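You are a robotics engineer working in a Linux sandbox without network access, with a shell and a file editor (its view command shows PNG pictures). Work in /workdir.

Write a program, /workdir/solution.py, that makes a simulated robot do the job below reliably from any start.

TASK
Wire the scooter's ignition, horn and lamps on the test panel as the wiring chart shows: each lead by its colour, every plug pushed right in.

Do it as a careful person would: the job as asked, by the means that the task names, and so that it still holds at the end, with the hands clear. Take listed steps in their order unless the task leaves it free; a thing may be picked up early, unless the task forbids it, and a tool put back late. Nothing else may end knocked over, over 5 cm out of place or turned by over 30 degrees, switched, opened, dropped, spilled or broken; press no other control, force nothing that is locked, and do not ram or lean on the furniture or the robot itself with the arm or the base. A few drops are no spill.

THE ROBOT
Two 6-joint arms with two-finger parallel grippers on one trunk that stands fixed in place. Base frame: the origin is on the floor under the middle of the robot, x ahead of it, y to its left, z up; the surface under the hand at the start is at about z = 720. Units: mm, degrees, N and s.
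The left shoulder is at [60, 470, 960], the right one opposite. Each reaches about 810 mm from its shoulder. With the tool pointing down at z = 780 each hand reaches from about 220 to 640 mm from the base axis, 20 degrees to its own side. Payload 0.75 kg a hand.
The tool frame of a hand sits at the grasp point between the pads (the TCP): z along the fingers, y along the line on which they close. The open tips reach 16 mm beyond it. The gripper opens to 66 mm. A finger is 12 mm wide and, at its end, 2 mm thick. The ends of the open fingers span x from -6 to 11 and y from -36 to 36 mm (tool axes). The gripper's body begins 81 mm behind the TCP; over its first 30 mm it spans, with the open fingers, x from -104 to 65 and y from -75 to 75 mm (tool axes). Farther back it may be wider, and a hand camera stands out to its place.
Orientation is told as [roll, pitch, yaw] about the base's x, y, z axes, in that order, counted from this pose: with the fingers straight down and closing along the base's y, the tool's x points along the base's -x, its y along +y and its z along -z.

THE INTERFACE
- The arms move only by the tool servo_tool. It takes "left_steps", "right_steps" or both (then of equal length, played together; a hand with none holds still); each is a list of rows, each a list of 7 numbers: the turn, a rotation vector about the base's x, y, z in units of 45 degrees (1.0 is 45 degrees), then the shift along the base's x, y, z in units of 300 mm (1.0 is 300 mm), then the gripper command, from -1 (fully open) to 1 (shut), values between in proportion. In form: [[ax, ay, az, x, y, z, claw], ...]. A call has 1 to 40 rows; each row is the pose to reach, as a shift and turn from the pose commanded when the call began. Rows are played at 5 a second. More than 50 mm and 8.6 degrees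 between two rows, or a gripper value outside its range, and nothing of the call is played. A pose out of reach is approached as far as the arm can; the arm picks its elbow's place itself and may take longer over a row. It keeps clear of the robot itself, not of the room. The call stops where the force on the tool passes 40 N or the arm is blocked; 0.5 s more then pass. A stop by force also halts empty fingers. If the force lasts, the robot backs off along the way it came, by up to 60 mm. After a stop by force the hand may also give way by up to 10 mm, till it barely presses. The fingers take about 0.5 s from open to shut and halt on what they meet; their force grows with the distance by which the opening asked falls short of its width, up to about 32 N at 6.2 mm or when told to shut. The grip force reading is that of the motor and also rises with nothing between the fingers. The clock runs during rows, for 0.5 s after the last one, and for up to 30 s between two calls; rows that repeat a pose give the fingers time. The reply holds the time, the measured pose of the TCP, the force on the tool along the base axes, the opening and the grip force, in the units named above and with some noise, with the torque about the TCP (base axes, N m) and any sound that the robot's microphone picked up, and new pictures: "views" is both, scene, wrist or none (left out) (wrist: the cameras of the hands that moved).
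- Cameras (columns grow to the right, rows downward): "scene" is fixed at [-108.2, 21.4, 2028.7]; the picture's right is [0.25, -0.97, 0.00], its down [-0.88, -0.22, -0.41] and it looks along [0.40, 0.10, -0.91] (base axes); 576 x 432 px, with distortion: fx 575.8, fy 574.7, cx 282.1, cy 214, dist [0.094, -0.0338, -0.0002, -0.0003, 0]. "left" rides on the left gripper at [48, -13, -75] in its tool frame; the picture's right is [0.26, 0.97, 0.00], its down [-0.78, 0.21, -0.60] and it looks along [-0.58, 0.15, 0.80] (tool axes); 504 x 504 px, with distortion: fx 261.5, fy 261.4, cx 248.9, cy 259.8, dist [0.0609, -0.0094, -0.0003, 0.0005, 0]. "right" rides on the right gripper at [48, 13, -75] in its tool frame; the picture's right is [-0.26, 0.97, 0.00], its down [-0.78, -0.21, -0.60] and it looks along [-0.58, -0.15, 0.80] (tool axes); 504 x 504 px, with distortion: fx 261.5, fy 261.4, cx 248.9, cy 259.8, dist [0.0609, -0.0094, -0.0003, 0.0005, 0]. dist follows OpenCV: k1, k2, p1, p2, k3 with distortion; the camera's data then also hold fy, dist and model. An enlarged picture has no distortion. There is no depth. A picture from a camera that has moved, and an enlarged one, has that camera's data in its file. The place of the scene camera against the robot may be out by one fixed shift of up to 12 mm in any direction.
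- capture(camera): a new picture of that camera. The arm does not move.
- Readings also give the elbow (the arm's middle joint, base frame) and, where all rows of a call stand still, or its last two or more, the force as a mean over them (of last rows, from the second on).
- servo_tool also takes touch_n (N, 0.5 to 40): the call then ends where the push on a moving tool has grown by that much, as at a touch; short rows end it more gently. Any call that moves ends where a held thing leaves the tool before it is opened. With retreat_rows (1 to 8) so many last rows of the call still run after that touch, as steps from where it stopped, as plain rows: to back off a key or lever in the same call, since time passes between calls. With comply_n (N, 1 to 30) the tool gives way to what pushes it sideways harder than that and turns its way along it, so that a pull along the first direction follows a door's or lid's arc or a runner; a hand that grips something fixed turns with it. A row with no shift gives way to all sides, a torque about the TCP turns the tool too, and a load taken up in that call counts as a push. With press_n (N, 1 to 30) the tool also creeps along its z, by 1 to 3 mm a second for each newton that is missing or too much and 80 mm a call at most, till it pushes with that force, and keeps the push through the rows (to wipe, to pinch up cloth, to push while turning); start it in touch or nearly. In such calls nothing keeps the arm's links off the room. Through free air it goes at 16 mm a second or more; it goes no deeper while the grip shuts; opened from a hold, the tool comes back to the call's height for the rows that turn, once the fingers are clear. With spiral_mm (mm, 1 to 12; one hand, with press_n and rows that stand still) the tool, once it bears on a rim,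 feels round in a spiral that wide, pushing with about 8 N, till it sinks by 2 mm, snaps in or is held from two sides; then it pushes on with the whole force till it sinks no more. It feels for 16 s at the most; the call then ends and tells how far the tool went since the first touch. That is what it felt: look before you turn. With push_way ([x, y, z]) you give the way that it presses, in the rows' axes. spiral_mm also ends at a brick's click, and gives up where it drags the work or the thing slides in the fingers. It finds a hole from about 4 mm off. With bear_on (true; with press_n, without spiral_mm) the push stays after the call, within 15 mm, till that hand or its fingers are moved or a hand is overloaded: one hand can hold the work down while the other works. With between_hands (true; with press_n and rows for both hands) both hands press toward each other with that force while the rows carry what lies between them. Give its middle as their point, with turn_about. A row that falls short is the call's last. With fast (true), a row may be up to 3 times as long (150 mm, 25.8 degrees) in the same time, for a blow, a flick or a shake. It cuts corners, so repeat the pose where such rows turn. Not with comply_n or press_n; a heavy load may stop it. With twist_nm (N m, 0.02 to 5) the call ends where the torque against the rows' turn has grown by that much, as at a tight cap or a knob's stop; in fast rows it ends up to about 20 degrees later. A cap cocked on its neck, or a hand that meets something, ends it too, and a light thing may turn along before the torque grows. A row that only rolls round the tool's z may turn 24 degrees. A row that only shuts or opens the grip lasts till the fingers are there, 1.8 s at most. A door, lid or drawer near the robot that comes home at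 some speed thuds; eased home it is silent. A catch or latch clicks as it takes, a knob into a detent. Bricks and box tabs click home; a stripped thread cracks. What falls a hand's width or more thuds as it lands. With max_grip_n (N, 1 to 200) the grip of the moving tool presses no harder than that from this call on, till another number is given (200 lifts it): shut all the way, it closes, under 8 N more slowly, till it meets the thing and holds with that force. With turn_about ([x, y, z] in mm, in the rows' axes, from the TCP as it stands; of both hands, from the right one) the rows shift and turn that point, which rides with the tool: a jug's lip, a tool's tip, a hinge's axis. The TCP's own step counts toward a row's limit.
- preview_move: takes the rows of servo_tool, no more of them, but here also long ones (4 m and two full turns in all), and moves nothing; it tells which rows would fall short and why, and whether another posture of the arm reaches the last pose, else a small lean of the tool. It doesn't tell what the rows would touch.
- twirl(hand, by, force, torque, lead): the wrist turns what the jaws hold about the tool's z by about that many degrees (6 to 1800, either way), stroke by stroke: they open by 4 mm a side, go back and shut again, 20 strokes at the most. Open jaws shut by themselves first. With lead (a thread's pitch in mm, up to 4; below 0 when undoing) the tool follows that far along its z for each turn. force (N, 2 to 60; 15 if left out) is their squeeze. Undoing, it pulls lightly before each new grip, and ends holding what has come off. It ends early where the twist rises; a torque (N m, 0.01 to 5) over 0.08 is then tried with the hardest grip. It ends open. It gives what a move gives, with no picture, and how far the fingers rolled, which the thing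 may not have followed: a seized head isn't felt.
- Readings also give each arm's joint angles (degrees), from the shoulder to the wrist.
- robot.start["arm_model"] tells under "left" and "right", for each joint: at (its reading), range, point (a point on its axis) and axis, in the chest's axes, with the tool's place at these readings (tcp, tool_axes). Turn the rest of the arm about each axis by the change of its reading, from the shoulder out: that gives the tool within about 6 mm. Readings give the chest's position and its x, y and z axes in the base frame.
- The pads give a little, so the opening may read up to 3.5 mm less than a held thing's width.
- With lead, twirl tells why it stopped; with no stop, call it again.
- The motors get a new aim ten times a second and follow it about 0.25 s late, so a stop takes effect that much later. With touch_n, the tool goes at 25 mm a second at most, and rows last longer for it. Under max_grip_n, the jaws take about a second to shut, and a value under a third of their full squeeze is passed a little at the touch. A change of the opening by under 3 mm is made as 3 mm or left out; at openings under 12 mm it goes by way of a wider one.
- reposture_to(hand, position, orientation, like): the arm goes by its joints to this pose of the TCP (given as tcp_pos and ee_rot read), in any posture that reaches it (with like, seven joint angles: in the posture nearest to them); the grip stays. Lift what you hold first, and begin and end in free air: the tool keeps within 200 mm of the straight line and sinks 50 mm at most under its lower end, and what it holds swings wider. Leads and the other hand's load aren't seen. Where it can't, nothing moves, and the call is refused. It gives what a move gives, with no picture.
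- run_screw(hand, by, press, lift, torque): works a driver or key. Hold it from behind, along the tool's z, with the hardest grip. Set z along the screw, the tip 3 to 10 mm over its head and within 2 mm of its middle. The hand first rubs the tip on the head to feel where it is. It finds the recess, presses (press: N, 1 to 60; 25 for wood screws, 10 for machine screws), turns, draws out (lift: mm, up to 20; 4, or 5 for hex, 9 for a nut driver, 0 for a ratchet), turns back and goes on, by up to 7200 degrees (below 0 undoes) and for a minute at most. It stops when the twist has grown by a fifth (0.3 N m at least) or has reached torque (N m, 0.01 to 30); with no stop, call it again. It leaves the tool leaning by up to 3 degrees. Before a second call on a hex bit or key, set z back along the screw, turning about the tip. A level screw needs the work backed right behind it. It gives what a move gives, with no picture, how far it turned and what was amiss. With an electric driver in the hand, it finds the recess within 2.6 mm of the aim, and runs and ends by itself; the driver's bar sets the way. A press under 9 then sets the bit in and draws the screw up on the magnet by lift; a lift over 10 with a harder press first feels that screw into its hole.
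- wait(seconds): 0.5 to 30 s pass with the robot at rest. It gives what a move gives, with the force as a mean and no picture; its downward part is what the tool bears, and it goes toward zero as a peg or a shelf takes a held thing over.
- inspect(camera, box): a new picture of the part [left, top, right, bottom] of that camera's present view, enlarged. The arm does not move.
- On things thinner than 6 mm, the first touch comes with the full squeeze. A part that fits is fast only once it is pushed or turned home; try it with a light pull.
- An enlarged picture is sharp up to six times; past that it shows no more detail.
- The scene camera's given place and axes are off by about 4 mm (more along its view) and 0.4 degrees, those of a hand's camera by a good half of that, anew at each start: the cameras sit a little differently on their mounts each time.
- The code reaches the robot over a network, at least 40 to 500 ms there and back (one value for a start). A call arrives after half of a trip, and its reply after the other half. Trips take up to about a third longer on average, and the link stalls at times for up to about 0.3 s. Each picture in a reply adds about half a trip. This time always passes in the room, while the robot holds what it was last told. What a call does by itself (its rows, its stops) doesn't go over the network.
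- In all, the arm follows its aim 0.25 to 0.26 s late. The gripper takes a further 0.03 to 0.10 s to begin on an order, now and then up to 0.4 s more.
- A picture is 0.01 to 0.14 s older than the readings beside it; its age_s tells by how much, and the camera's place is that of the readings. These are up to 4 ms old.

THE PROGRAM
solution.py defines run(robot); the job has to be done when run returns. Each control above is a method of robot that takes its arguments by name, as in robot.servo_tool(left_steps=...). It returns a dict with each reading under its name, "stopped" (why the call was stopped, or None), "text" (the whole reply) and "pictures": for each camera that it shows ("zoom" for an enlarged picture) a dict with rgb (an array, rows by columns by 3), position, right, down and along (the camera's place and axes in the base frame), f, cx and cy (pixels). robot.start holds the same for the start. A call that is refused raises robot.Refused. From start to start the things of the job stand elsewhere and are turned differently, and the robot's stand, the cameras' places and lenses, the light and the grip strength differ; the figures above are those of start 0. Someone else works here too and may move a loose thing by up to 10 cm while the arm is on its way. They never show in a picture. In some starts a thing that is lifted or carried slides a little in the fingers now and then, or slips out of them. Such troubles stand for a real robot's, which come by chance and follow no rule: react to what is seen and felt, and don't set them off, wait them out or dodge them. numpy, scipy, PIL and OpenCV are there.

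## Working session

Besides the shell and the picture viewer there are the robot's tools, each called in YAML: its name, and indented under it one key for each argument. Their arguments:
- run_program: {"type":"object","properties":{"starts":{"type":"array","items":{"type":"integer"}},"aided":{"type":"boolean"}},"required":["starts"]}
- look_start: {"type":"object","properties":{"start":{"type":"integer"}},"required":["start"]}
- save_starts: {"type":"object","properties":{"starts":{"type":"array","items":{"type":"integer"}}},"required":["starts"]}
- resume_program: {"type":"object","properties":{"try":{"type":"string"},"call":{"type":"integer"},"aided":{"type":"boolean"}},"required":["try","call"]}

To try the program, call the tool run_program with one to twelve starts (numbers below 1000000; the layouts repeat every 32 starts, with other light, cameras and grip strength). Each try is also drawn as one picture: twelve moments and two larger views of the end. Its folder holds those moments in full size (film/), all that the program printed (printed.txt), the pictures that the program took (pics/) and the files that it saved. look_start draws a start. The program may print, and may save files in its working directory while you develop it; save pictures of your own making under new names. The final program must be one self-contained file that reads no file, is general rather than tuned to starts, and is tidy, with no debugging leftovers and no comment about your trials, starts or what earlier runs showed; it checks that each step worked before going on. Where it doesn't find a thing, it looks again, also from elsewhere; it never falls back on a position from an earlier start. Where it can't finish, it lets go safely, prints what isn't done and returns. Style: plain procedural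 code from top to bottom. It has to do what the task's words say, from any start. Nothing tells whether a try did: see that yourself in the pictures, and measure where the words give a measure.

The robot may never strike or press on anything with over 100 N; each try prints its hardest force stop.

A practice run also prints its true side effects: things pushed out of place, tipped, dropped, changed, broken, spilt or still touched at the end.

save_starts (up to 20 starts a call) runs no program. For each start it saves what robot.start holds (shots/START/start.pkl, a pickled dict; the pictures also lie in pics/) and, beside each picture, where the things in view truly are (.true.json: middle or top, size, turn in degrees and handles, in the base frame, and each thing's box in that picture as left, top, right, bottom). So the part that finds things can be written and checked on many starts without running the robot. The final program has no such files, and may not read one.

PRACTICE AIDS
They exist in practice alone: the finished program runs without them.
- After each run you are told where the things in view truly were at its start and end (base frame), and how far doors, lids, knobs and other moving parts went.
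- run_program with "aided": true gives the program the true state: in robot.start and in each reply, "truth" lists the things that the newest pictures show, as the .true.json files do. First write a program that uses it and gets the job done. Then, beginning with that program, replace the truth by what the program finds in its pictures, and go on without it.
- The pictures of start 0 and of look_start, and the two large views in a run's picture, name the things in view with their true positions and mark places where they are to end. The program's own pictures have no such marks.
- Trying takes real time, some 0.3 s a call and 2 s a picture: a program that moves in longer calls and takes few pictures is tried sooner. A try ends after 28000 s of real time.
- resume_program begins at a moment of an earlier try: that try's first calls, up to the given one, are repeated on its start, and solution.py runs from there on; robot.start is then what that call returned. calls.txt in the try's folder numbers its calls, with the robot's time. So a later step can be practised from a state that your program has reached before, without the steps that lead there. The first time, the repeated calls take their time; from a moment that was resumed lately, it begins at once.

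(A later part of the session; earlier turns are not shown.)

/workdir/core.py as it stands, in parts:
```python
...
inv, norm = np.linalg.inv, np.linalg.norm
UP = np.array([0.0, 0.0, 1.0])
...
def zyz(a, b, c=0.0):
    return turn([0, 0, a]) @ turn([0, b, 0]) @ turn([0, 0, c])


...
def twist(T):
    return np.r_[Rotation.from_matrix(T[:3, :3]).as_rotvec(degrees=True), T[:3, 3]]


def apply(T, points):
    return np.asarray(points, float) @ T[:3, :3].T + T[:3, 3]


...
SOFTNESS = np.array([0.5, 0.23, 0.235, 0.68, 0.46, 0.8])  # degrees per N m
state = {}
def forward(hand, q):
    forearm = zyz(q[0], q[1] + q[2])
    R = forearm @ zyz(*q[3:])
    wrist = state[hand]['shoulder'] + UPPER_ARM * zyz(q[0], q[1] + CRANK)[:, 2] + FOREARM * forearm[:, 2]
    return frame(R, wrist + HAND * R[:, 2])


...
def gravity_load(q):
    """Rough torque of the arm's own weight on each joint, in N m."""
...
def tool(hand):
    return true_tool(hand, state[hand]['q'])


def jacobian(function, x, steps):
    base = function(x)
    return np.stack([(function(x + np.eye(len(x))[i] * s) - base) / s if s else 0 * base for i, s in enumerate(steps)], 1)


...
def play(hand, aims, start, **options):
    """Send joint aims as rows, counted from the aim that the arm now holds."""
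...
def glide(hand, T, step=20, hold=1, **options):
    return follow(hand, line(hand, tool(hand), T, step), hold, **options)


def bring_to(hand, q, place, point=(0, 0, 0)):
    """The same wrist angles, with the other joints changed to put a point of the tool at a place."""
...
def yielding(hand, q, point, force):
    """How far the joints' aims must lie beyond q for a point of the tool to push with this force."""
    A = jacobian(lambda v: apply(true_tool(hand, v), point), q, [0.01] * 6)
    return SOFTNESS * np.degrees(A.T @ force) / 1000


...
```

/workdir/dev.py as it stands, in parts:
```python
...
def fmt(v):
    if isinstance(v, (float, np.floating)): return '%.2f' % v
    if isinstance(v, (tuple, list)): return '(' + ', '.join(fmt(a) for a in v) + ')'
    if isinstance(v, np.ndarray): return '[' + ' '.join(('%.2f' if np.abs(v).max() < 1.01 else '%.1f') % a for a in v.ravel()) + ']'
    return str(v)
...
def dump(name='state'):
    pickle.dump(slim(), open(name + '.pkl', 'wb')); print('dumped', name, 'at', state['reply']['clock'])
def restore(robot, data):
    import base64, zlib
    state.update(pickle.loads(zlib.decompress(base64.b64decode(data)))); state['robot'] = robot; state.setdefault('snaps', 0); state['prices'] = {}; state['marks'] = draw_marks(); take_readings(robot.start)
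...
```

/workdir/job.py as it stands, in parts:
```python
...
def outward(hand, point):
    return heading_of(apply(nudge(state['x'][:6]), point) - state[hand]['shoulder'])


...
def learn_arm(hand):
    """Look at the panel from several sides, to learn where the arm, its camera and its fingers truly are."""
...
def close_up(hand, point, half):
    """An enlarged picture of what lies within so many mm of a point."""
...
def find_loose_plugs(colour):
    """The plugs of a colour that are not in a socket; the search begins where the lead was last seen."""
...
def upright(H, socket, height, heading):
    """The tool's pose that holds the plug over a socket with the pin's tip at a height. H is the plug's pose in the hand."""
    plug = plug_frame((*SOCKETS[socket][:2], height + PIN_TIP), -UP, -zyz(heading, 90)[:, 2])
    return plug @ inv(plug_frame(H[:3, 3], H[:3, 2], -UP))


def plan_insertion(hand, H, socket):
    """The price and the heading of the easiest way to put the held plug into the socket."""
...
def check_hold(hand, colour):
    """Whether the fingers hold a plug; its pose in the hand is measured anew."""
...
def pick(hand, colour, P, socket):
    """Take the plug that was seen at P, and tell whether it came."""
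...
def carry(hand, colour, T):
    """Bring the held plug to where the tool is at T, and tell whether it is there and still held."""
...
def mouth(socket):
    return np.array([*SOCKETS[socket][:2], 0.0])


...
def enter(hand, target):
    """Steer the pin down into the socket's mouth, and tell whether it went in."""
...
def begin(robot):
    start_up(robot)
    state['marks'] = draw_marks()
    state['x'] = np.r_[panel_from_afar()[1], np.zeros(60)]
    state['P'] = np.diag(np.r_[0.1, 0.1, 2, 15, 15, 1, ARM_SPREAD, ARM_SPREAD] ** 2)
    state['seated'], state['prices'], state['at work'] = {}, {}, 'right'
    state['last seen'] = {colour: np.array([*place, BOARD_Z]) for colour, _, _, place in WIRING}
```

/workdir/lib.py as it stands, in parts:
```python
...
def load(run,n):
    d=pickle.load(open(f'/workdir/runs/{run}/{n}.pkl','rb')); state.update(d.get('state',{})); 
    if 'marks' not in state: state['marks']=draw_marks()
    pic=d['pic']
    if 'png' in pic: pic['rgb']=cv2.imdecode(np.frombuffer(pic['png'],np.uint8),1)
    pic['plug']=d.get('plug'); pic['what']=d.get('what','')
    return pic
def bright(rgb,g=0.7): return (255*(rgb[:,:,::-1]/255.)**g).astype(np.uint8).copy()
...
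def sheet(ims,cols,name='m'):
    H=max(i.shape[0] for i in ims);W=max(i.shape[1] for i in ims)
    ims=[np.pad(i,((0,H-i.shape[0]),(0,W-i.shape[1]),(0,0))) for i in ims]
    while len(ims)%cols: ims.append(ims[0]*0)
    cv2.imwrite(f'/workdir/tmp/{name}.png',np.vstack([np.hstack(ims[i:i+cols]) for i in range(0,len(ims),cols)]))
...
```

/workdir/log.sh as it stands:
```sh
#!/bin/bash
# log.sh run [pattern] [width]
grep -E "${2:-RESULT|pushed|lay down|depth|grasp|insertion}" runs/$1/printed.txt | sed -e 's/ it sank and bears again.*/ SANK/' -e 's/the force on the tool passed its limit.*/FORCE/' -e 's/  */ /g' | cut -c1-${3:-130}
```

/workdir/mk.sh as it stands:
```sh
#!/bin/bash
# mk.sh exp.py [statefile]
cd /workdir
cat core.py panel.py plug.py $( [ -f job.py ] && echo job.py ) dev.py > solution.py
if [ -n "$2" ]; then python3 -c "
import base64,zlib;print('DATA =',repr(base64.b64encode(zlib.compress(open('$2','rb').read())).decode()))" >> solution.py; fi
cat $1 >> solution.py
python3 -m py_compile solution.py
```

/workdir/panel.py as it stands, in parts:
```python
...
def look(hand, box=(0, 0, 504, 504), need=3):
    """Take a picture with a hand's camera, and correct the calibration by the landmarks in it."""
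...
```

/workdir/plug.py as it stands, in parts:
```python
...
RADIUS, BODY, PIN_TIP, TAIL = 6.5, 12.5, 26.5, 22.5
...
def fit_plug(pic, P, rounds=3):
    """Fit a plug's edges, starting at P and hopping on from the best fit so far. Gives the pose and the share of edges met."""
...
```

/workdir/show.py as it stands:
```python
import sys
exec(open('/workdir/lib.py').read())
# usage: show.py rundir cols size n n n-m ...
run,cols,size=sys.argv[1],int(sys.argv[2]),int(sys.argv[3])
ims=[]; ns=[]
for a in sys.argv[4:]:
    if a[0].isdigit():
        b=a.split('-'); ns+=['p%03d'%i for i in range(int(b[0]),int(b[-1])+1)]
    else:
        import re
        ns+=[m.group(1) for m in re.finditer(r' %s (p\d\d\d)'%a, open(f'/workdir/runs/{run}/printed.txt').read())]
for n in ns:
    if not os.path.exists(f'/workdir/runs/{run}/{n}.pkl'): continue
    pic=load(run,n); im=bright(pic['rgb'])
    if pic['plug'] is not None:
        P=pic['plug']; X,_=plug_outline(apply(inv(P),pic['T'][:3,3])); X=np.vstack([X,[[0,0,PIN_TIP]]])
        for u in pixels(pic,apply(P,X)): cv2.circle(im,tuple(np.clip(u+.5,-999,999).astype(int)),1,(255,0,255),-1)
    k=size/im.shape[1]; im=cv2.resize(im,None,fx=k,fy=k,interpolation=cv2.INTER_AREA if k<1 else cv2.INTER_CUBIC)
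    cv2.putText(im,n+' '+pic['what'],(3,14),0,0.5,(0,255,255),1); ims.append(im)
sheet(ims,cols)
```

```bash
cd /workdir; for s in 2 1; do ./log.sh 024_start$s "RESULT.*False|pushed|rest|grasp|STOP |SHORT|LOST|Error" 100 | sed 's/|.*//'; echo; done
```

```text
 74.2 l grasp 1.55 (32, 50, 0, 0) [62.4 253.0 -28.4] -89.86 
 174.3 l pushed 16 True [6.4 -0.6 9.3] [0.2 1.2 -14.0] 
 184.8 l grasp 7.40 (24, 56, -12, 1.40) [100.3 227.3 -27.1] -10.31 
 240.1 l pushed 16 False [-1.1 3.0 16.1] [0.8 0.2 -9.9] 
 255.0 l pushed 23 True [2.5 -1.9 20.2] [-0.2 1.6 27.3] 
 268.2 l grasp 1.20 (32, 50, 0, 0) [-27.8 253.0 -27.0] -89.76 
 313.6 l pushed 16 False [2.2 0.3 12.6] [0.8 0.7 -10.6] 
 326.8 l pushed 18 True [0.2 -1.1 18.9] [-1.7 0.1 27.7] 
 340.6 l grasp 3.31 (32, 56, 12, 0) [42.1 212.2 -21.8] 112.14 
 388.8 l pushed 16 False [2.5 -2.4 10.7] [0.5 0.9 -11.7] 
 401.3 l pushed 12 True [-0.5 0.8 11.6] [-0.8 0.4 28.3] 
 436.1 l grasp 0.88 (32, 50, 0, 0) [-116.6 253.1 -26.2] -89.90 
 489.1 l pushed 16 False [-2.9 4.0 17.5] [0.4 0.1 -9.8] 
 503.1 l pushed 18 True [0.2 -0.4 15.7] [1.1 1.5 28.8] 
RESULT white SWITCH STOP True
dumped SWITCH_STOP at 510.8
 535.2 l grasp 2.77 (32, 50, 36, 0) [-45.5 207.6 -18.4] 125.80 
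 585.0 l pushed 16 False [-2.6 1.5 17.1] [0.2 0.0 -7.4] 
 600.7 l pushed 18 True [-3.5 1.5 18.7] [-3.7 -1.2 30.0] 
RESULT white COIL STOP True
dumped COIL_STOP at 608.2
 616.4 r grasp 4.76 (32, 56, 0, 0) [61.5 -253.0 -27.9] 89.80 
 689.7 r pushed 16 False [4.3 6.6 11.6] [-0.3 0.5 -12.0] 
 710.2 r pushed 33 False [6.8 9.8 30.4] [-0.5 -0.1 28.7] 
 723.9 r grasp 8.81 (24, 61, 24, 1.40) [115.5 -213.3 -25.4] -28.09 
 772.1 r pushed 16 False [3.1 4.7 14.7] [-0.8 0.3 -10.4] 
 793.9 r pushed 33 False [6.9 9.0 32.3] [-1.1 -0.7 30.9] 
RESULT green SWITCH HORN False
 902.6 r grasp 2.04 (32, 56, 0, 0) [-28.1 -251.5 -27.2] 89.69 
 966.7 r pushed 16 False [4.1 4.0 9.0] [-1.0 1.0 -12.2] 
 980.5 r pushed 18 True [5.4 4.9 15.3] [-1.5 -0.3 27.8] 
 994.4 r grasp 4.99 (32, 61, -24, 0) [35.6 -203.9 -17.5] -148.35 
1041.2 r pushed 16 False [4.1 3.8 14.8] [-1.8 0.1 -11.0] 
1062.1 r pushed 30 True [3.3 3.0 29.4] [-0.9 -0.1 31.7] 
1075.1 r grasp 1.44 (32, 50, 0, 0) [-117.8 -251.0 -27.3] 90.09 
1118.1 r pushed 16 False [-0.5 -1.4 16.5] [-0.2 0.9 -9.9] 
1132.6 r pushed 23 True [1.3 1.2 21.3] [-2.1 -0.8 27.1] 
1145.9 r grasp 6.69 (32, 61, -24, 0) [-54.8 -209.7 -22.3] -133.69 
1191.3 r pushed 16 False [-0.5 -0.2 16.5] [-0.4 1.1 -10.1] 
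1212.5 r STOP [-0.7 -2.3 -3.3] stopped in row 3 (right hand): FORCE
1212.5 r pushed 27 True [-0.7 -2.3 -3.3] [-5.1 -9.1 7.7] 

 60.9 l grasp 3.71 (32, 50, 0, 0) [62.5 252.7 -28.6] -89.92 
 105.2 l pushed 16 False [-0.6 0.9 16.6] [1.8 0.4 -8.1] 
 120.3 l pushed 23 True [2.8 0.2 19.4] [-1.0 0.3 28.0] 
 133.3 l grasp 5.27 (24, 56, -7, 1.40) [100.2 229.2 -28.3] -16.11 
 182.3 l pushed 16 False [1.0 -1.4 15.9] [0.4 -0.1 -9.6] 
 198.0 l STOP [-1.3 1.4 2.5] stopped in row 3 (left hand): the held thing left the tool; the command
 198.0 l pushed 23 False [-1.3 1.4 2.5] [-13.8 11.7 -0.3] 
RESULT red COIL IGN False
 334.0 l grasp 1.50 (32, 50, 0, 0) [-24.9 252.5 -28.6] -90.12 
 375.9 l pushed 16 False [1.4 0.6 15.2] [0.3 -0.2 -10.5] 
 393.4 l pushed 30 False [-7.6 1.4 37.9] [-1.3 -2.3 33.7] 
 410.1 l pushed 23 True [-2.5 -0.3 21.2] [-2.0 -1.8 26.2] 
 423.2 l grasp 5.46 (32, 61, 12, 0) [45.3 209.6 -22.5] 116.10 
 463.6 l pushed 16 False [-1.4 -0.1 12.7] [0.2 -0.4 -11.4] 
 480.3 l pushed 23 True [3.8 -3.1 18.4] [0.8 1.1 25.6] 
 494.2 l grasp 1.16 (32, 50, 0, 0) [-115.6 252.8 -28.4] -90.14 
 540.1 l pushed 16 False [3.8 -2.5 11.3] [0.1 -0.2 -11.6] 
 554.3 l pushed 18 True [2.7 -2.2 13.2] [-0.6 0.6 27.7] 
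RESULT white SWITCH STOP True
dumped SWITCH_STOP at 561.8
 567.7 l grasp 3.99 (32, 56, 36, 0) [-43.6 206.2 -19.7] 126.17 
 612.4 l pushed 16 False [1.4 -0.3 14.4] [0.4 -0.1 -10.1] 
 630.8 l pushed 18 True [0.6 0.0 17.5] [-0.3 0.7 27.5] 
RESULT white COIL STOP True
dumped COIL_STOP at 641.6
 650.6 r grasp 15.62 (24, 50, -7, 1.40) [60.7 -253.3 -29.4] 89.78 
 701.3 r pushed 16 False [5.7 8.5 15.7] [-1.3 -0.3 -10.0] 
 714.2 r pushed 18 True [-0.6 -1.0 15.8] [-0.6 -0.2 25.8] 
RESULT green SWITCH HORN False
 768.2 r grasp 4.33 (32, 56, 0, 0) [-29.6 -253.0 -28.2] 89.64 
 816.1 r pushed 16 False [4.0 3.6 14.9] [-1.0 0.5 -10.3] 
 837.2 r pushed 33 False [4.4 4.8 28.8] [-1.0 0.2 28.2] 
 850.2 r grasp 19.95 (24, 105, -24, 1.40) [34.2 -206.1 -20.5] -150.22 
 869.3 r rest 11.74 50 ([-150.0 -200.0 -28.5], 120.00) 
 902.0 l grasp 14.36 (24, 120, 0, 1.40) [-135.7 -205.1 -29.2] 172.45 
 908.2 l SHORT [-147.2 -203.6 25.5] 
 924.3 l rest 5.03 50 ([-150.0 -40.0 -28.5], 30.00) 
 950.7 l grasp 4.60 (32, 61, 0, 0) [-156.6 -46.2 -28.7] 63.58 
1015.6 l pushed 16 True [5.6 -3.0 8.8] [-0.1 0.4 -13.8] 
1029.1 r grasp 1.77 (32, 50, 0, 0) [-118.7 -252.0 -28.0] 89.46 
1077.0 r pushed 16 False [2.5 2.4 16.7] [-0.9 0.3 -10.4] 
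1098.2 r pushed 33 False [6.3 7.4 30.2] [-0.1 0.2 29.9] 
1111.6 r pushed 18 True [3.4 4.8 18.6] [-1.9 -0.9 27.5] 
1123.8 r grasp 17.02 (21, 90, -24, 2.90) [-56.6 -207.6 -23.4] -143.12 
1142.2 r rest 7.03 50 ([-90.0 -245.0 -28.5], -15.00) 
1191.7 r pushed 16 False [4.5 9.0 11.0] [-0.4 -0.1 -9.9] 
1205.0 r pushed 23 True [2.2 2.2 22.3] [-0.8 -0.1 28.6] 
```

```bash
cd /workdir; seg(){ awk -v a=$2 -v b=$3 '$1>=a && $1<=b' runs/$1/printed.txt | sed -e 's/  */ /g' | grep -vE " held " | cut -c1-${4:-150}; }; seg 024_start2 680 716; echo; seg 024_start2 770 800; echo; seg 024_start2 1040 1068; echo; seg 024_start2 1190 1220; echo; seg 024_start1 180 205; echo; seg 024_start1 815 843
```

```text
 685.3 r enter [-1.5 0.1 5.2] [0.1 0.5 3.8] [0.9 1.8 0.6] [-0.1 0.8 -2.8] [0.2 0.9 -4.5] | -10 -51 29 q 64 61 62 -84 45 106 g 12.7
 689.7 r pushed 16 False [4.3 6.6 11.6] [-0.3 0.5 -12.0] | -11 -52 22 q 64 61 63 -85 44 108 g 12.7
 691.0 r plug p140 green 0.34 0.65 [1.3 -50.7 14.3] [0.00 0.02 -1.00] | -10 -53 21 q 63 61 63 -85 44 107 g 12.7
 698.0 r plug p141 green 0.63 0.66 [1.9 -50.4 14.3] [0.02 0.02 -1.00] | -7 -55 44 q 63 58 64 -84 44 107 g 22.7
 710.2 r pushed 33 False [6.8 9.8 30.4] [-0.5 -0.1 28.7] | -9 -52 44 q 63 58 65 -86 44 109 g 6.5
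 713.5 r plug p142 green 0.61 0.68 [1.0 -50.8 13.0] [-0.01 0.02 -1.00] | -7 -54 44 q 63 58 65 -86 44 109 g 22.4

 772.1 r pushed 16 False [3.1 4.7 14.7] [-0.8 0.3 -10.4] | -77 29 24 q 67 59 66 -99 27 110 g 12.7
 773.4 r plug p152 green 0.66 0.56 [-66.6 34.6 16.2] [0.01 0.01 -1.00] | -76 28 24 q 67 59 66 -98 26 109 g 12.7
 780.0 r plug p153 green 0.76 0.56 [-67.4 34.4 16.2] [0.01 0.01 -1.00] | -75 28 46 q 67 57 68 -98 26 109 g 22.7
 780.0 r plug p154 green 0.78 0.54 [-66.9 34.6 16.2] [0.02 0.02 -1.00] | -75 28 47 q 67 57 68 -98 26 109 g 22.7
 793.9 r pushed 33 False [6.9 9.0 32.3] [-1.1 -0.7 30.9] | -76 28 46 q 67 57 68 -99 27 109 g 5.9
 797.2 r plug p155 green 0.69 0.57 [-67.7 34.0 15.0] [-0.06 -0.01 -1.00] | -76 27 46 q 67 56 68 -100 26 110 g 21.9

1041.2 r pushed 16 False [4.1 3.8 14.8] [-1.8 0.1 -11.0] | -77 -10 24 q 67 55 76 -99 30 112 g 12.7
1042.5 r plug p228 blue 0.91 0.62 [-67.1 -4.9 15.6] [0.02 0.00 -1.00] | -77 -10 24 q 67 54 75 -99 30 112 g 12.7
1050.1 r plug p229 blue 0.93 0.61 [-66.7 -5.1 15.3] [-0.02 -0.01 -1.00] | -75 -10 48 q 67 51 77 -99 30 112 g 22.4
1050.1 r plug p230 blue 0.97 0.59 [-66.6 -5.0 15.3] [-0.00 -0.00 -1.00] | -75 -10 49 q 67 51 77 -99 30 112 g 22.4
1062.1 r pushed 30 True [3.3 3.0 29.4] [-0.9 -0.1 31.7] | -76 -10 47 q 67 52 77 -100 30 113 g 5.1
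1065.0 r plug p231 blue 0.98 0.56 [-67.1 -5.5 13.8] [-0.05 0.00 -1.00] | -76 -11 47 q 67 51 78 -101 30 113 g 22.1

1191.3 r pushed 16 False [-0.5 -0.2 16.5] [-0.4 1.1 -10.1] | -77 -48 25 q 67 52 85 -109 38 127 g 12.4
1192.5 r plug p254 purple 0.74 0.61 [-66.3 -44.6 16.7] [-0.02 -0.02 -1.00] | -76 -49 26 q 67 52 85 -110 37 128 g 12.4
1203.0 r plug p255 purple 0.93 0.72 [-66.7 -44.8 16.6] [-0.02 -0.02 -1.00] | -75 -52 47 q 67 48 87 -110 37 128 g 22.4
1212.5 r STOP [-0.7 -2.3 -3.3] stopped in row 3 (right hand): the force on the tool passed its limit at 51 N (the readings are from | -81 -58 23 q 67 
1212.5 r pushed 27 True [-0.7 -2.3 -3.3] [-5.1 -9.1 7.7] | -81 -58 23 q 67 50 87 -110 37 128 g 0.0
1215.4 r plug p256 purple 0.10 0.30 [-70.9 -47.0 13.0] [-0.18 -0.04 -0.98] | -71 -67 25 q 66 50 88 -109 38 128 g 20.8

 182.3 l pushed 16 False [1.0 -1.4 15.9] [0.4 -0.1 -9.6] | -8 59 26 q -44 44 96 86 48 -128 g 12.6
 183.7 l plug p033 red 0.96 0.76 [1.8 61.6 17.1] [-0.03 0.02 -1.00] | -8 59 26 q -44 44 96 85 48 -128 g 12.6
 189.7 l plug p034 red 0.85 0.76 [1.6 61.6 17.3] [-0.03 0.01 -1.00] | -7 61 49 q -44 41 97 86 48 -128 g 21.8
 198.0 l pushed 23 False [-1.3 1.4 2.5] [-13.8 11.7 -0.3] | -20 71 16 q -44 43 99 85 47 -129 g 0.0
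 200.8 l plug p035 red 0.10 0.32 [-6.2 60.0 12.1] [-0.21 -0.01 -0.98] | -20 74 17 q -44 43 99 84 47 -129 g 21.0

 816.1 r pushed 16 False [4.0 3.6 14.9] [-1.0 0.5 -10.3] | -9 -142 26 q 55 57 67 -81 30 102 g 12.6
 817.3 r plug p208 blue 0.60 0.75 [-0.1 -140.1 16.6] [0.02 -0.01 -1.00] | -9 -143 27 q 55 57 67 -80 30 101 g 12.6
 825.0 r plug p209 blue 0.95 0.82 [0.4 -140.2 16.7] [0.01 -0.01 -1.00] | -7 -143 47 q 55 54 68 -80 30 102 g 21.8
 837.2 r pushed 33 False [4.4 4.8 28.8] [-1.0 0.2 28.2] | -8 -142 44 q 55 54 69 -81 29 103 g 6.6
 840.5 r plug p210 blue 0.93 0.82 [0.5 -140.4 14.0] [-0.00 0.00 -1.00] | -8 -143 44 q 55 54 69 -82 29 103 g 21.6
```

```bash
cd /workdir && cat > e15.py <<'EOF'
def run(robot):
    begin(robot); h='right'; arm=state[h]; c='green'; s='HORN HORN'
    state['at work']='right'
    learn_arm(h)
    plugs=find_loose_plugs(c)
    P=min(plugs,key=lambda P:P[0,3])
    pick(h,c,P,s)
    price, heading = plan_insertion(h, arm['plug'], s)
    carry(h, c, upright(arm['plug'], s, 22, heading))
    glide(h, upright(arm['plug'], s, 10, heading), step=8)
    look(h, (90, 0, 410, 320)); check_hold(h,c)
    enter(h, mouth(s)); dump('in')
EOF
./mk.sh e15.py
```

```text
(no output)
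```

run_program:
  starts: [2]

```text
start 2: the program ran to its end; ended at 80 s after 37 calls; force stops 0; side effects: el green a is still touched; picture: runs/025_start2/film.png
truly, at the start (base frame, mm): red lead middle [576.0, 426.0, 735.0]; red plug middle [553.0, 342.0, 739.0], turned 1.0 degrees; red plug middle [601.0, 343.0, 739.0], turned 1.0 degrees; yellow lead middle [487.0, 425.0, 735.0]; yellow plug middle [463.0, 342.0, 739.0], turned 1.0 degrees; yellow plug middle [511.0, 342.0, 739.0], turned 1.0 degrees; white lead middle [396.0, 425.0, 735.0]; white plug middle [373.0, 341.0, 739.0], turned 1.0 degrees; white plug middle [421.0, 341.0, 739.0], turned 1.0 degrees; green lead middle [583.0, -242.0, 735.0]; green plug middle [557.0, -159.0, 739.0], turned 1.0 degrees; green plug middle [605.0, -158.0, 739.0], turned 1.0 degrees; blue lead middle [493.0, -243.0, 735.0]; blue plug middle [467.0, -159.0, 739.0], turned 1.0 degrees; blue plug middle [515.0, -159.0, 739.0], turned 1.0 degrees; purple lead middle [402.0, -244.0, 735.0]
truly, at the end (base frame, mm): red lead middle [576.0, 426.0, 735.0]; red plug middle [553.0, 342.0, 739.0], turned 180.0 degrees; red plug middle [601.0, 343.0, 739.0], turned 1.0 degrees; yellow lead middle [487.0, 425.0, 735.0]; yellow plug middle [463.0, 342.0, 739.0], turned 179.0 degrees; yellow plug middle [511.0, 342.0, 739.0], turned 1.0 degrees; white lead middle [396.0, 425.0, 735.0]; white plug middle [373.0, 341.0, 739.0], turned 179.0 degrees; white plug middle [421.0, 341.0, 739.0], turned 1.0 degrees; green lead middle [525.0, -45.0, 800.0]; green plug middle [496.0, 42.0, 791.0], turned 17.0 degrees; green plug middle [616.0, -123.0, 743.0], turned 116.0 degrees; blue lead middle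 [493.0, -243.0, 735.0]; blue plug middle [468.0, -159.0, 739.0], turned 1.0 degrees; blue plug middle [516.0, -159.0, 739.0], turned 180.0 degrees; purple lead middle [402.0, -244.0, 735.0]
   2.7 r learn p001 51 | -63 -101 179 q 54 43 46 -8 79 35 g 65.9
   6.3 r learn p002 36 | -83 -34 77 q 67 49 64 -45 47 71 g 65.9
   9.1 r learn p003 22 | -83 -52 60 q 69 49 73 -66 46 94 g 65.9
  15.2 r learn p004 28 | -38 -114 99 q 47 48 53 6 67 -35 g 65.9
  24.3 r learn p005 11 | 9 -185 68 q 31 54 53 31 74 85 g 65.9
  31.7 r learn p006 30 | -61 -83 96 q 52 37 79 3 31 -12 g 65.9
  31.7 r fingers  0.84 [-0.9 -0.3 0.2 2.8 0.3 3.8 0.0 -0.0 0.0 -0.1 -0.0 -0.0 0.0 0.0 -0.0 0.0 0.0 0.1 -0.0 0.0 0.1 0.8 -0.4 4.0] [0.0 -0.0 0.7 490.4 93.7 767.9] | -61 -83 97 q 52 37 79 3 31 -12 g 65.9
  35.7 r overlook p007 [80.0 -255.0 -36.0] 3 | 49 -273 141 q 32 35 69 -3 61 -5 g 65.9
  35.7 r plug p008 green 1.00 0.82 [61.5 -252.9 -28.2] [0.00 1.00 -0.01] | 49 -273 141 q 32 35 69 -3 61 -5 g 65.9
  35.7 r plug p009 green 1.00 0.81 [109.4 -252.9 -28.0] [0.01 1.00 -0.01] | 49 -273 142 q 32 35 69 -3 61 -5 g 65.9
  35.7 r grasp  4.69 (32, 56, 0, 0) [61.5 -252.9 -28.2] 89.90 | 49 -273 142 q 32 35 69 -3 61 -5 g 65.9
  48.1 r plug p010 green 0.95 0.85 [61.7 -253.0 -29.4] [0.00 1.00 -0.01] | 57 -266 21 q 22 51 68 33 56 89 g 32.1
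  50.6 r plug p011 green 0.88 0.86 [62.2 -252.8 -28.1] [-0.00 1.00 -0.01] | 63 -262 -9 q 22 55 68 38 52 83 g 32.1
  55.5 r down  [-0.14 0.07 0.05 -0.16 0.91 0.76] | 63 -261 -19 q 22 56 67 38 51 82 g 32.1
  59.0 r plug p012 green 0.72 0.73 [65.0 -252.5 1.4] [0.01 1.00 -0.00] | 65 -262 11 q 22 53 67 37 54 84 g 12.7
  59.0 r held  True [2.7 0.2 12.8] 56.24 | 65 -262 11 q 22 53 67 37 54 84 g 12.7
  68.5 r plug p013 green 0.50 0.65 [5.0 -51.5 46.5] [-0.04 -0.02 -1.00] | -4 -54 56 q 60 54 66 -72 36 88 g 12.7
  68.5 r held  True [2.5 0.1 13.3] 56.72 | -4 -54 56 q 60 54 66 -72 36 88 g 12.7
  71.4 r plug p014 green 0.35 0.65 [-0.1 -49.9 35.8] [-0.00 -0.00 -1.00] | -9 -52 45 q 62 55 67 -79 37 96 g 12.7
  71.4 r held  True [2.5 0.0 13.3] 56.63 | -9 -52 45 q 62 55 67 -79 37 96 g 12.7
  79.8 r enter  [-1.8 -1.1 3.1] [0.2 0.2 4.1] [0.4 0.3 -1.0] [0.6 1.5 -1.5] [0.8 1.7 -1.6] | -8 -50 34 q 62 57 65 -79 37 96 g 12.7
dumped in at 79.8
```

```bash
cd /workdir; tail -2 runs/025_start2/calls.txt
```

```text
36 78.6 s servo_tool
37 79.8 s servo_tool
```

```bash
cd /workdir && cat > e16.py <<'EOF'
def run(robot):
    restore(robot, DATA); h='right'; arm=state[h]; c='green'; s='HORN HORN'
    tip = apply(arm['plug'], PIN_TIP*UP)
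    ref = bring_to(h, arm['q'], mouth(s)-11*UP, tip)
    aim = arm['q'] + arm['slack']
    out = zyz(outward(h, mouth(s)), 90)[:, 2]; side = np.cross(UP, out)
    for force, bias in STEPS:
        give = yielding(h, ref, tip, -force*UP + bias*out)
        band = np.array([0.1, 0.15, 0.1, 0.1, 0.1, 0.05]) + np.array([0, 0.075, 0.03, 0, 0, 0]) * np.abs(gravity_load(ref) - give/SOFTNESS)
        new = ref + give + band*[0,1,0,0,0,0]*(force>0)
        ok = play(h, [(new+aim)/2, new, new], aim); aim = new
        r=state['reply']
        T0=forward(h,arm['q'])
        J=jacobian(lambda v: np.r_[np.radians(twist(forward(h,v)@inv(T0))[:3]), forward(h,v)[:3,3]/1000], arm['q'], [0.01]*6)*180/np.pi
        tau=-J.T@np.r_[r[h+'_ft_torque'], arm['force']]
        pic = close_up(h, apply(tool(h), arm['plug'][:3,3]), 30)
        P, share = fit_plug(pic, tool(h)@arm['plug'], 1)
        H = inv(tool(h))@P
        B = np.array([out, side, UP])
        print(force, bias, 'tip', fmt(B@(apply(tool(h),tip)-mouth(s))), 'F', fmt(B@arm['force']), 'snap', state['snaps'], 'seen', fmt(share), fmt(B@(P[:3,3]-mouth(s))), fmt(B@P[:3,2]), 'H', fmt(H[:3,3]), 'soft', fmt((aim-arm['q'])[:5]/tau[:5]*10))
        if not ok or state['snaps']: break
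EOF
cp e16.py tmp/e.py; echo "STEPS=[(4,0),(8,0),(12,0),(12,-6),(12,6),(12,12),(12,0),(16,0),(19,0),(22,0),(25,0),(28,0),(31,0)]" >> tmp/e.py; ./mk.sh tmp/e.py runs/025_start2/in.pkl
```

```text
(no output)
```

resume_program:
  try: "runs/025_start2"
  call: 37

```text
start 2: the program ran to its end; ended at 95 s after 12 calls; force stops 0; side effects: el green a is still touched; picture: runs/026_start2/film.png
truly, at the start (base frame, mm): red lead middle [576.0, 426.0, 735.0]; red plug middle [553.0, 342.0, 739.0], turned 1.0 degrees; red plug middle [601.0, 343.0, 739.0], turned 1.0 degrees; yellow lead middle [487.0, 425.0, 735.0]; yellow plug middle [463.0, 342.0, 739.0], turned 1.0 degrees; yellow plug middle [511.0, 342.0, 739.0], turned 1.0 degrees; white lead middle [396.0, 425.0, 735.0]; white plug middle [373.0, 341.0, 739.0], turned 1.0 degrees; white plug middle [421.0, 341.0, 739.0], turned 1.0 degrees; green lead middle [583.0, -242.0, 735.0]; green plug middle [557.0, -159.0, 739.0], turned 1.0 degrees; green plug middle [605.0, -158.0, 739.0], turned 1.0 degrees; blue lead middle [493.0, -243.0, 735.0]; blue plug middle [467.0, -159.0, 739.0], turned 1.0 degrees; blue plug middle [515.0, -159.0, 739.0], turned 1.0 degrees; purple lead middle [402.0, -244.0, 735.0]
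truly, at the end (base frame, mm): red lead middle [576.0, 426.0, 735.0]; red plug middle [553.0, 342.0, 739.0], turned 177.0 degrees; red plug middle [601.0, 343.0, 739.0], turned 1.0 degrees; yellow lead middle [487.0, 425.0, 735.0]; yellow plug middle [463.0, 342.0, 739.0], turned 1.0 degrees; yellow plug middle [511.0, 342.0, 739.0], turned 1.0 degrees; white lead middle [396.0, 425.0, 735.0]; white plug middle [373.0, 341.0, 739.0], turned 2.0 degrees; white plug middle [421.0, 341.0, 739.0], turned 1.0 degrees; green lead middle [523.0, -46.0, 794.0]; green plug middle [494.0, 42.0, 780.0], turned 21.0 degrees; green plug middle [616.0, -122.0, 743.0], turned 125.0 degrees; blue lead middle [493.0, -243.0, 735.0]; blue plug middle [468.0, -159.0, 739.0], turned 1.0 degrees; blue plug middle [516.0, -159.0, 739.0], turned 180.0 degrees; purple lead middle [402.0, -244.0, 735.0]
4 0 tip [2.9 -0.9 -1.9] F [-10.3 -0.8 16.7] snap 0 seen 0.73 [2.6 0.1 24.9] [-0.04 -0.04 -1.00] H [2.5 -0.0 12.8] soft [-1.8 2.0 1.8 8.3 3.4]
8 0 tip [1.7 -0.6 -8.9] F [-3.9 0.4 18.3] snap 0 seen 0.73 [1.7 -0.2 17.9] [-0.08 0.01 -1.00] H [2.3 -0.0 13.0] soft [-2.1 1.5 1.5 6.5 1.2]
12 0 tip [1.3 -0.7 -9.6] F [5.4 1.4 14.5] snap 0 seen 0.73 [1.2 -0.4 17.2] [-0.06 0.02 -1.00] H [2.3 -0.0 12.9] soft [-1.3 2.1 1.2 9.7 7.7]
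12 -6 tip [-0.4 0.2 -13.0] F [11.1 1.4 11.2] snap 0 seen 0.65 [-0.4 0.5 14.0] [0.02 -0.02 -1.00] H [2.2 0.1 12.7] soft [-0.8 2.5 1.1 11.3 8.0]
12 6 tip [-0.7 0.2 -13.4] F [1.1 -0.9 11.5] snap 0 seen 0.69 [-0.6 0.7 13.7] [0.01 -0.03 -1.00] H [2.2 0.0 12.6] soft [1.7 2.5 -0.1 11.2 -1.0]
12 12 tip [-0.4 0.4 -13.5] F [-4.4 1.2 10.4] snap 1 seen 0.65 [-0.2 0.8 13.6] [0.01 -0.04 -1.00] H [2.2 0.0 12.5] soft [-2.1 2.8 -0.3 6.0 3.1]
```

```bash
cd /workdir; head -6 runs/026_start2/printed.txt
```

```text
4 0 tip [2.9 -0.9 -1.9] F [-10.3 -0.8 16.7] snap 0 seen 0.73 [2.6 0.1 24.9] [-0.04 -0.04 -1.00] H [2.5 -0.0 12.8] soft [-1.8 2.0 1.8 8.3 3.4]
8 0 tip [1.7 -0.6 -8.9] F [-3.9 0.4 18.3] snap 0 seen 0.73 [1.7 -0.2 17.9] [-0.08 0.01 -1.00] H [2.3 -0.0 13.0] soft [-2.1 1.5 1.5 6.5 1.2]
12 0 tip [1.3 -0.7 -9.6] F [5.4 1.4 14.5] snap 0 seen 0.73 [1.2 -0.4 17.2] [-0.06 0.02 -1.00] H [2.3 -0.0 12.9] soft [-1.3 2.1 1.2 9.7 7.7]
12 -6 tip [-0.4 0.2 -13.0] F [11.1 1.4 11.2] snap 0 seen 0.65 [-0.4 0.5 14.0] [0.02 -0.02 -1.00] H [2.2 0.1 12.7] soft [-0.8 2.5 1.1 11.3 8.0]
12 6 tip [-0.7 0.2 -13.4] F [1.1 -0.9 11.5] snap 0 seen 0.69 [-0.6 0.7 13.7] [0.01 -0.03 -1.00] H [2.2 0.0 12.6] soft [1.7 2.5 -0.1 11.2 -1.0]
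12 12 tip [-0.4 0.4 -13.5] F [-4.4 1.2 10.4] snap 1 seen 0.65 [-0.2 0.8 13.6] [0.01 -0.04 -1.00] H [2.2 0.0 12.5] soft [-2.1 2.8 -0.3 6.0 3.1]
```

```bash
cd /workdir && awk '$1>714 && $1<768' runs/024_start1/printed.txt | sed -e 's/  */ /g' | grep -E " plug |scene|overlook|opt" | cut -c1-120 | head -12; grep " scene " runs/024_start1/printed.txt | cut -c1-22 | tr '\n' ' '; python3 - <<'EOF'
exec(open('/workdir/lib.py').read())
import re
ims=[]
for run in ('024_start1','024_start2'):
    ns=re.findall(r' scene (p\d\d\d)', open(f'runs/{run}/printed.txt').read())
    ov=[(m.group(1)) for m in re.finditer(r' r overlook (p\d\d\d)', open(f'runs/{run}/printed.txt').read())]
    for n in [ov[1], ns[-1]]:
        pic=load(run,n); im=bright(pic['rgb']); k=600/im.shape[0]; ims.append(cv2.resize(im,None,fx=k,fy=k))
sheet(ims,2)
EOF
```

```text
 717.1 r plug p172 green 0.89 0.86 [1.2 -49.8 12.4] [-0.02 -0.02 -1.00] | -2 -51 47 q 53 66 42 -26 20 32 g 21.9
 720.7 l scene p173 | -99 328 242 q 1 4 94 -1 82 -2 g 65.9
 724.5 r overlook p174 [107.4 -254.4 -27.5] 0 | 42 -296 143 q 32 36 69 -1 42 2 g 65.9
 724.5 r plug p175 green 1.00 0.81 [127.4 -203.1 -22.6] [0.52 -0.49 -0.70] | 42 -296 143 q 32 36 69 -1 42 2 g 65.9
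 724.5 l options ((inf, left, 0), (inf, right, 0)) | -99 328 242 q 1 4 94 -1 82 -2 g 65.9
 730.0 r overlook p176 [127.4 -203.1 -22.6] 0 | 56 -249 137 q 35 46 53 -2 49 2 g 65.9
 730.0 r plug p177 green 1.00 0.83 [127.4 -203.1 -23.0] [0.52 -0.49 -0.70] | 56 -249 136 q 35 46 53 -2 49 2 g 65.9
 730.0 l options ((inf, left, 0), (inf, right, 0)) | -99 328 242 q 1 4 94 -1 82 -2 g 65.9
 734.6 r overlook p178 [127.4 -203.1 -23.0] 0 | 61 -248 138 q 35 47 51 -2 50 2 g 65.9
 734.6 r plug p179 green 1.00 0.44 [129.1 -201.8 -25.3] [0.45 -0.64 -0.62] | 61 -248 138 q 35 47 51 -2 50 2 g 65.9
 734.6 r plug p180 green 0.95 0 [21.8 -60.8 -11.7] [-0.11 -0.76 0.65] | 61 -247 138 q 35 47 51 -2 50 2 g 65.9
 734.6 r plug p181 green 0.98 0 [29.0 -27.8 -22.7] [-0.10 -0.77 0.63] | 61 -247 138 q 35 47 51 -2 50 2 g 65.9
 127.6 l scene p024 |   326.8 l scene p103 |   417.5 l scene p118 |   487.7 l scene p131 |   561.8 l scene p146 |   641.6 l scene p160 |   720.7 l scene p173 |   762.9 l scene p198 |   845.1 l scene p211 |  1019.9 l scene p239 |  1118.9 l scene p254 |  1212.9 l scene p269 |  
```

View /workdir/tmp/m.png

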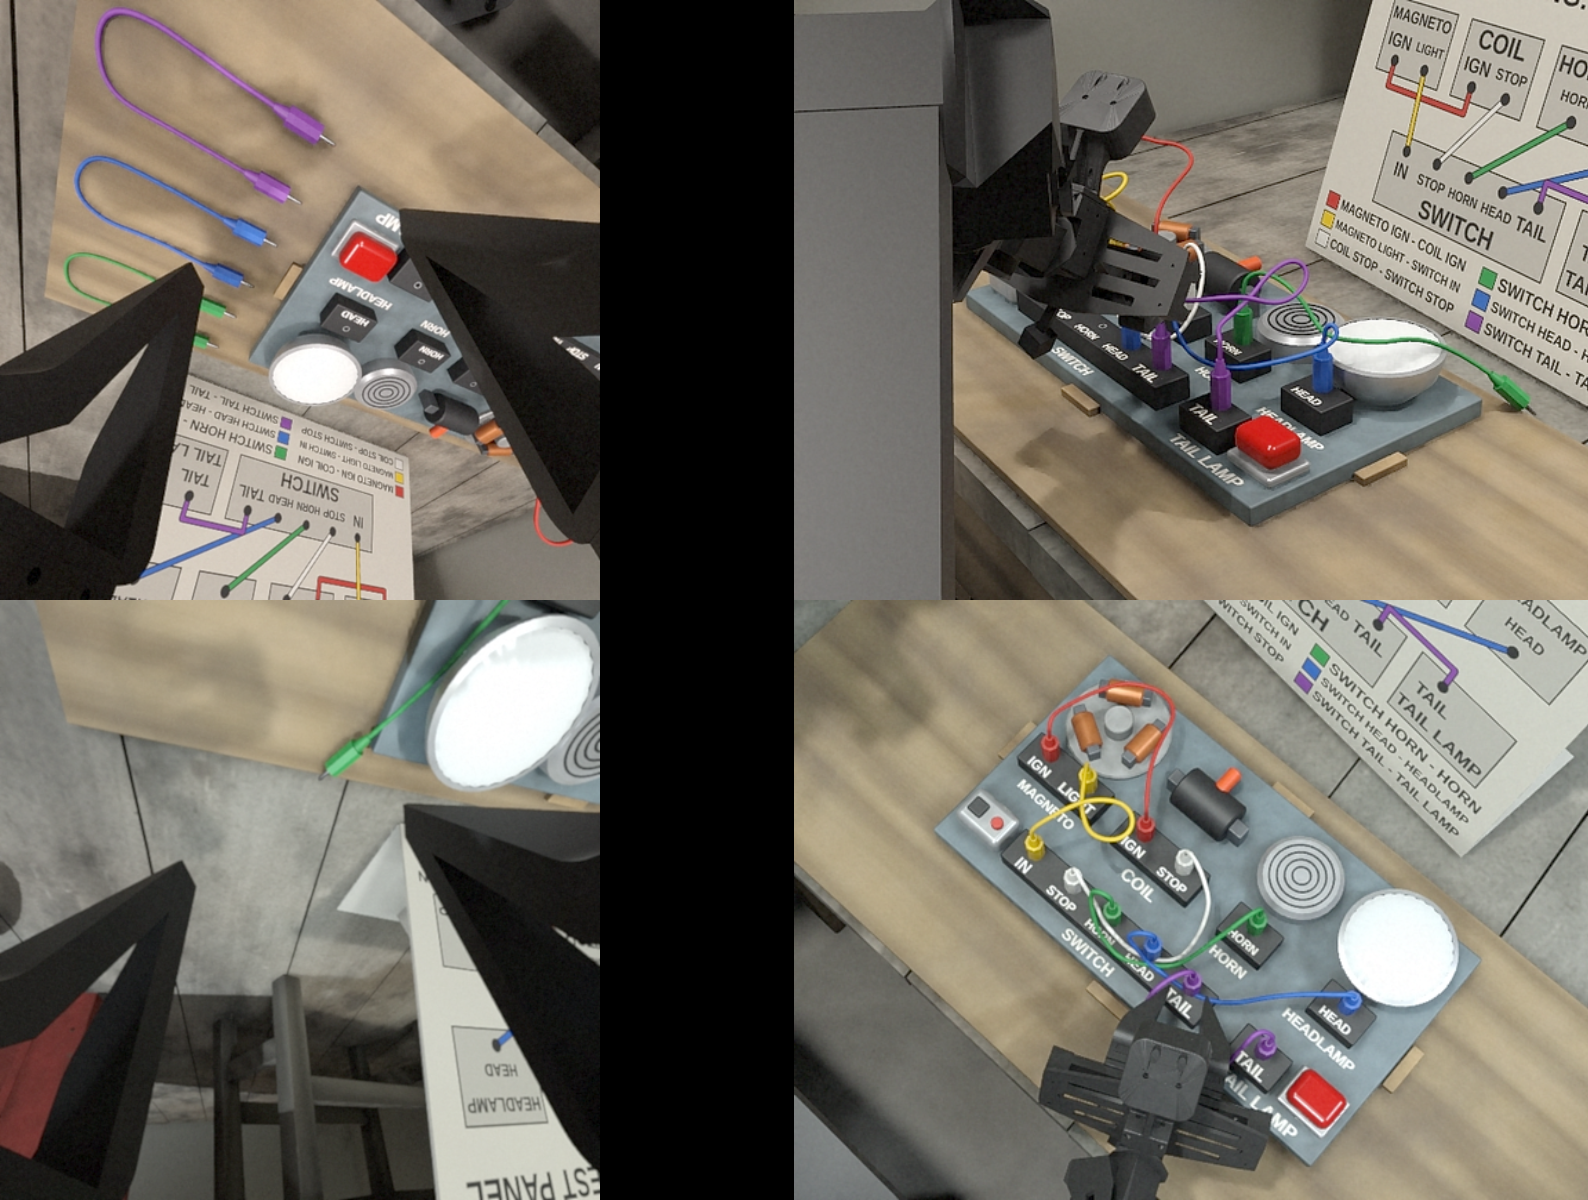

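```bash
cd /workdir && seg(){ awk -v a=$2 -v b=$3 '$1>=a && $1<=b' runs/$1/printed.txt | sed -e 's/  */ /g' | cut -c1-${4:-150}; }; seg 024_start1 868 950; python3 show.py 024_start1 4 380 217-220 224-227
```

```text
 869.3 r plug p217 blue 0.93 0.80 [35.0 -203.4 9.5] [-0.74 -0.40 -0.54] | 29 -214 17 q 33 52 76 78 21 -70 g 12.6
 869.3 r held True [-1.4 0.2 14.3] 102.87 | 29 -214 17 q 33 52 76 78 21 -70 g 12.6
 869.3 r insertion inf 0 | 29 -214 17 q 33 52 76 78 21 -70 g 12.6
 869.3 r rest 11.74 50 ([-150.0 -200.0 -28.5], 120.00) | 29 -214 17 q 33 52 76 78 21 -70 g 12.6
 878.1 r plug p218 blue 0.64 0.92 [-149.8 -202.9 -3.7] [-0.52 0.86 -0.04] | -152 -198 10 q 58 54 58 -15 73 122 g 12.6
 878.1 r held True [-1.4 0.3 14.4] 102.81 | -152 -198 10 q 58 54 58 -15 73 122 g 12.6
 885.2 r plug p219 blue 0.43 0.36 [-144.3 -204.8 -30.7] [-0.69 0.18 -0.70] | -143 -209 -15 q 37 51 79 48 55 67 g 18.9
 894.7 r overlook p220 [-148.4 -202.0 -28.3] 35 | -139 -194 147 q 52 43 51 -1 85 1 g 65.9
 894.7 r plug p221 blue 1.00 0.83 [-135.7 -205.1 -29.2] [-0.99 0.13 -0.02] | -139 -194 147 q 52 43 51 -1 85 1 g 65.9
 894.7 l options ((10.09, left, 0), (10.96, right, 0)) | -99 328 243 q 1 4 94 -1 82 -2 g 65.9
 902.0 l grasp 14.36 (24, 120, 0, 1.40) [-135.7 -205.1 -29.2] 172.45 | -99 328 243 q 1 4 94 -1 82 -2 g 65.9
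 908.2 l SHORT [-147.2 -203.6 25.5] | -151 -199 6 q -65 60 51 31 59 -74 g 23.7
 911.9 l plug p222 blue 0.99 0.83 [-135.7 -205.2 -29.5] [-0.99 0.13 -0.00] | -144 -203 29 q -64 58 51 31 59 -74 g 23.7
 915.7 l plug p223 blue 0.90 0.81 [-135.7 -205.4 -29.6] [-0.99 0.13 -0.00] | -145 -200 -7 q -64 62 51 31 56 -75 g 23.7
 920.9 l down [0.0 0.1 0.2 1.5 -0.2 1.2] | -144 -204 -16 q -64 64 48 31 56 -75 g 23.7
 924.3 l plug p224 blue 0.93 0.74 [-134.9 -206.8 -1.8] [-0.99 0.13 -0.00] | -143 -206 12 q -64 61 48 30 58 -73 g 12.6
 924.3 l held True [-0.5 0.2 15.8] 120.12 | -143 -206 12 q -64 61 48 30 58 -73 g 12.6
 924.3 l insertion inf 0 | -143 -206 12 q -64 61 48 30 58 -73 g 12.6
 924.3 l rest 5.03 50 ([-150.0 -40.0 -28.5], 30.00) | -143 -206 12 q -64 61 48 30 58 -73 g 12.6
 933.1 l plug p225 blue 0.98 0.72 [-149.6 -41.5 -0.1] [0.86 0.51 -0.03] | -142 -37 13 q -35 53 65 -29 81 121 g 12.8
 933.1 l held True [-0.5 0.3 15.9] 120.04 | -142 -37 13 q -35 53 65 -29 81 121 g 12.8
 941.4 l plug p226 blue 0.78 0.52 [-155.1 -44.4 -30.3] [0.50 0.83 -0.25] | -158 -44 -17 q -63 50 83 47 63 56 g 18.9
```

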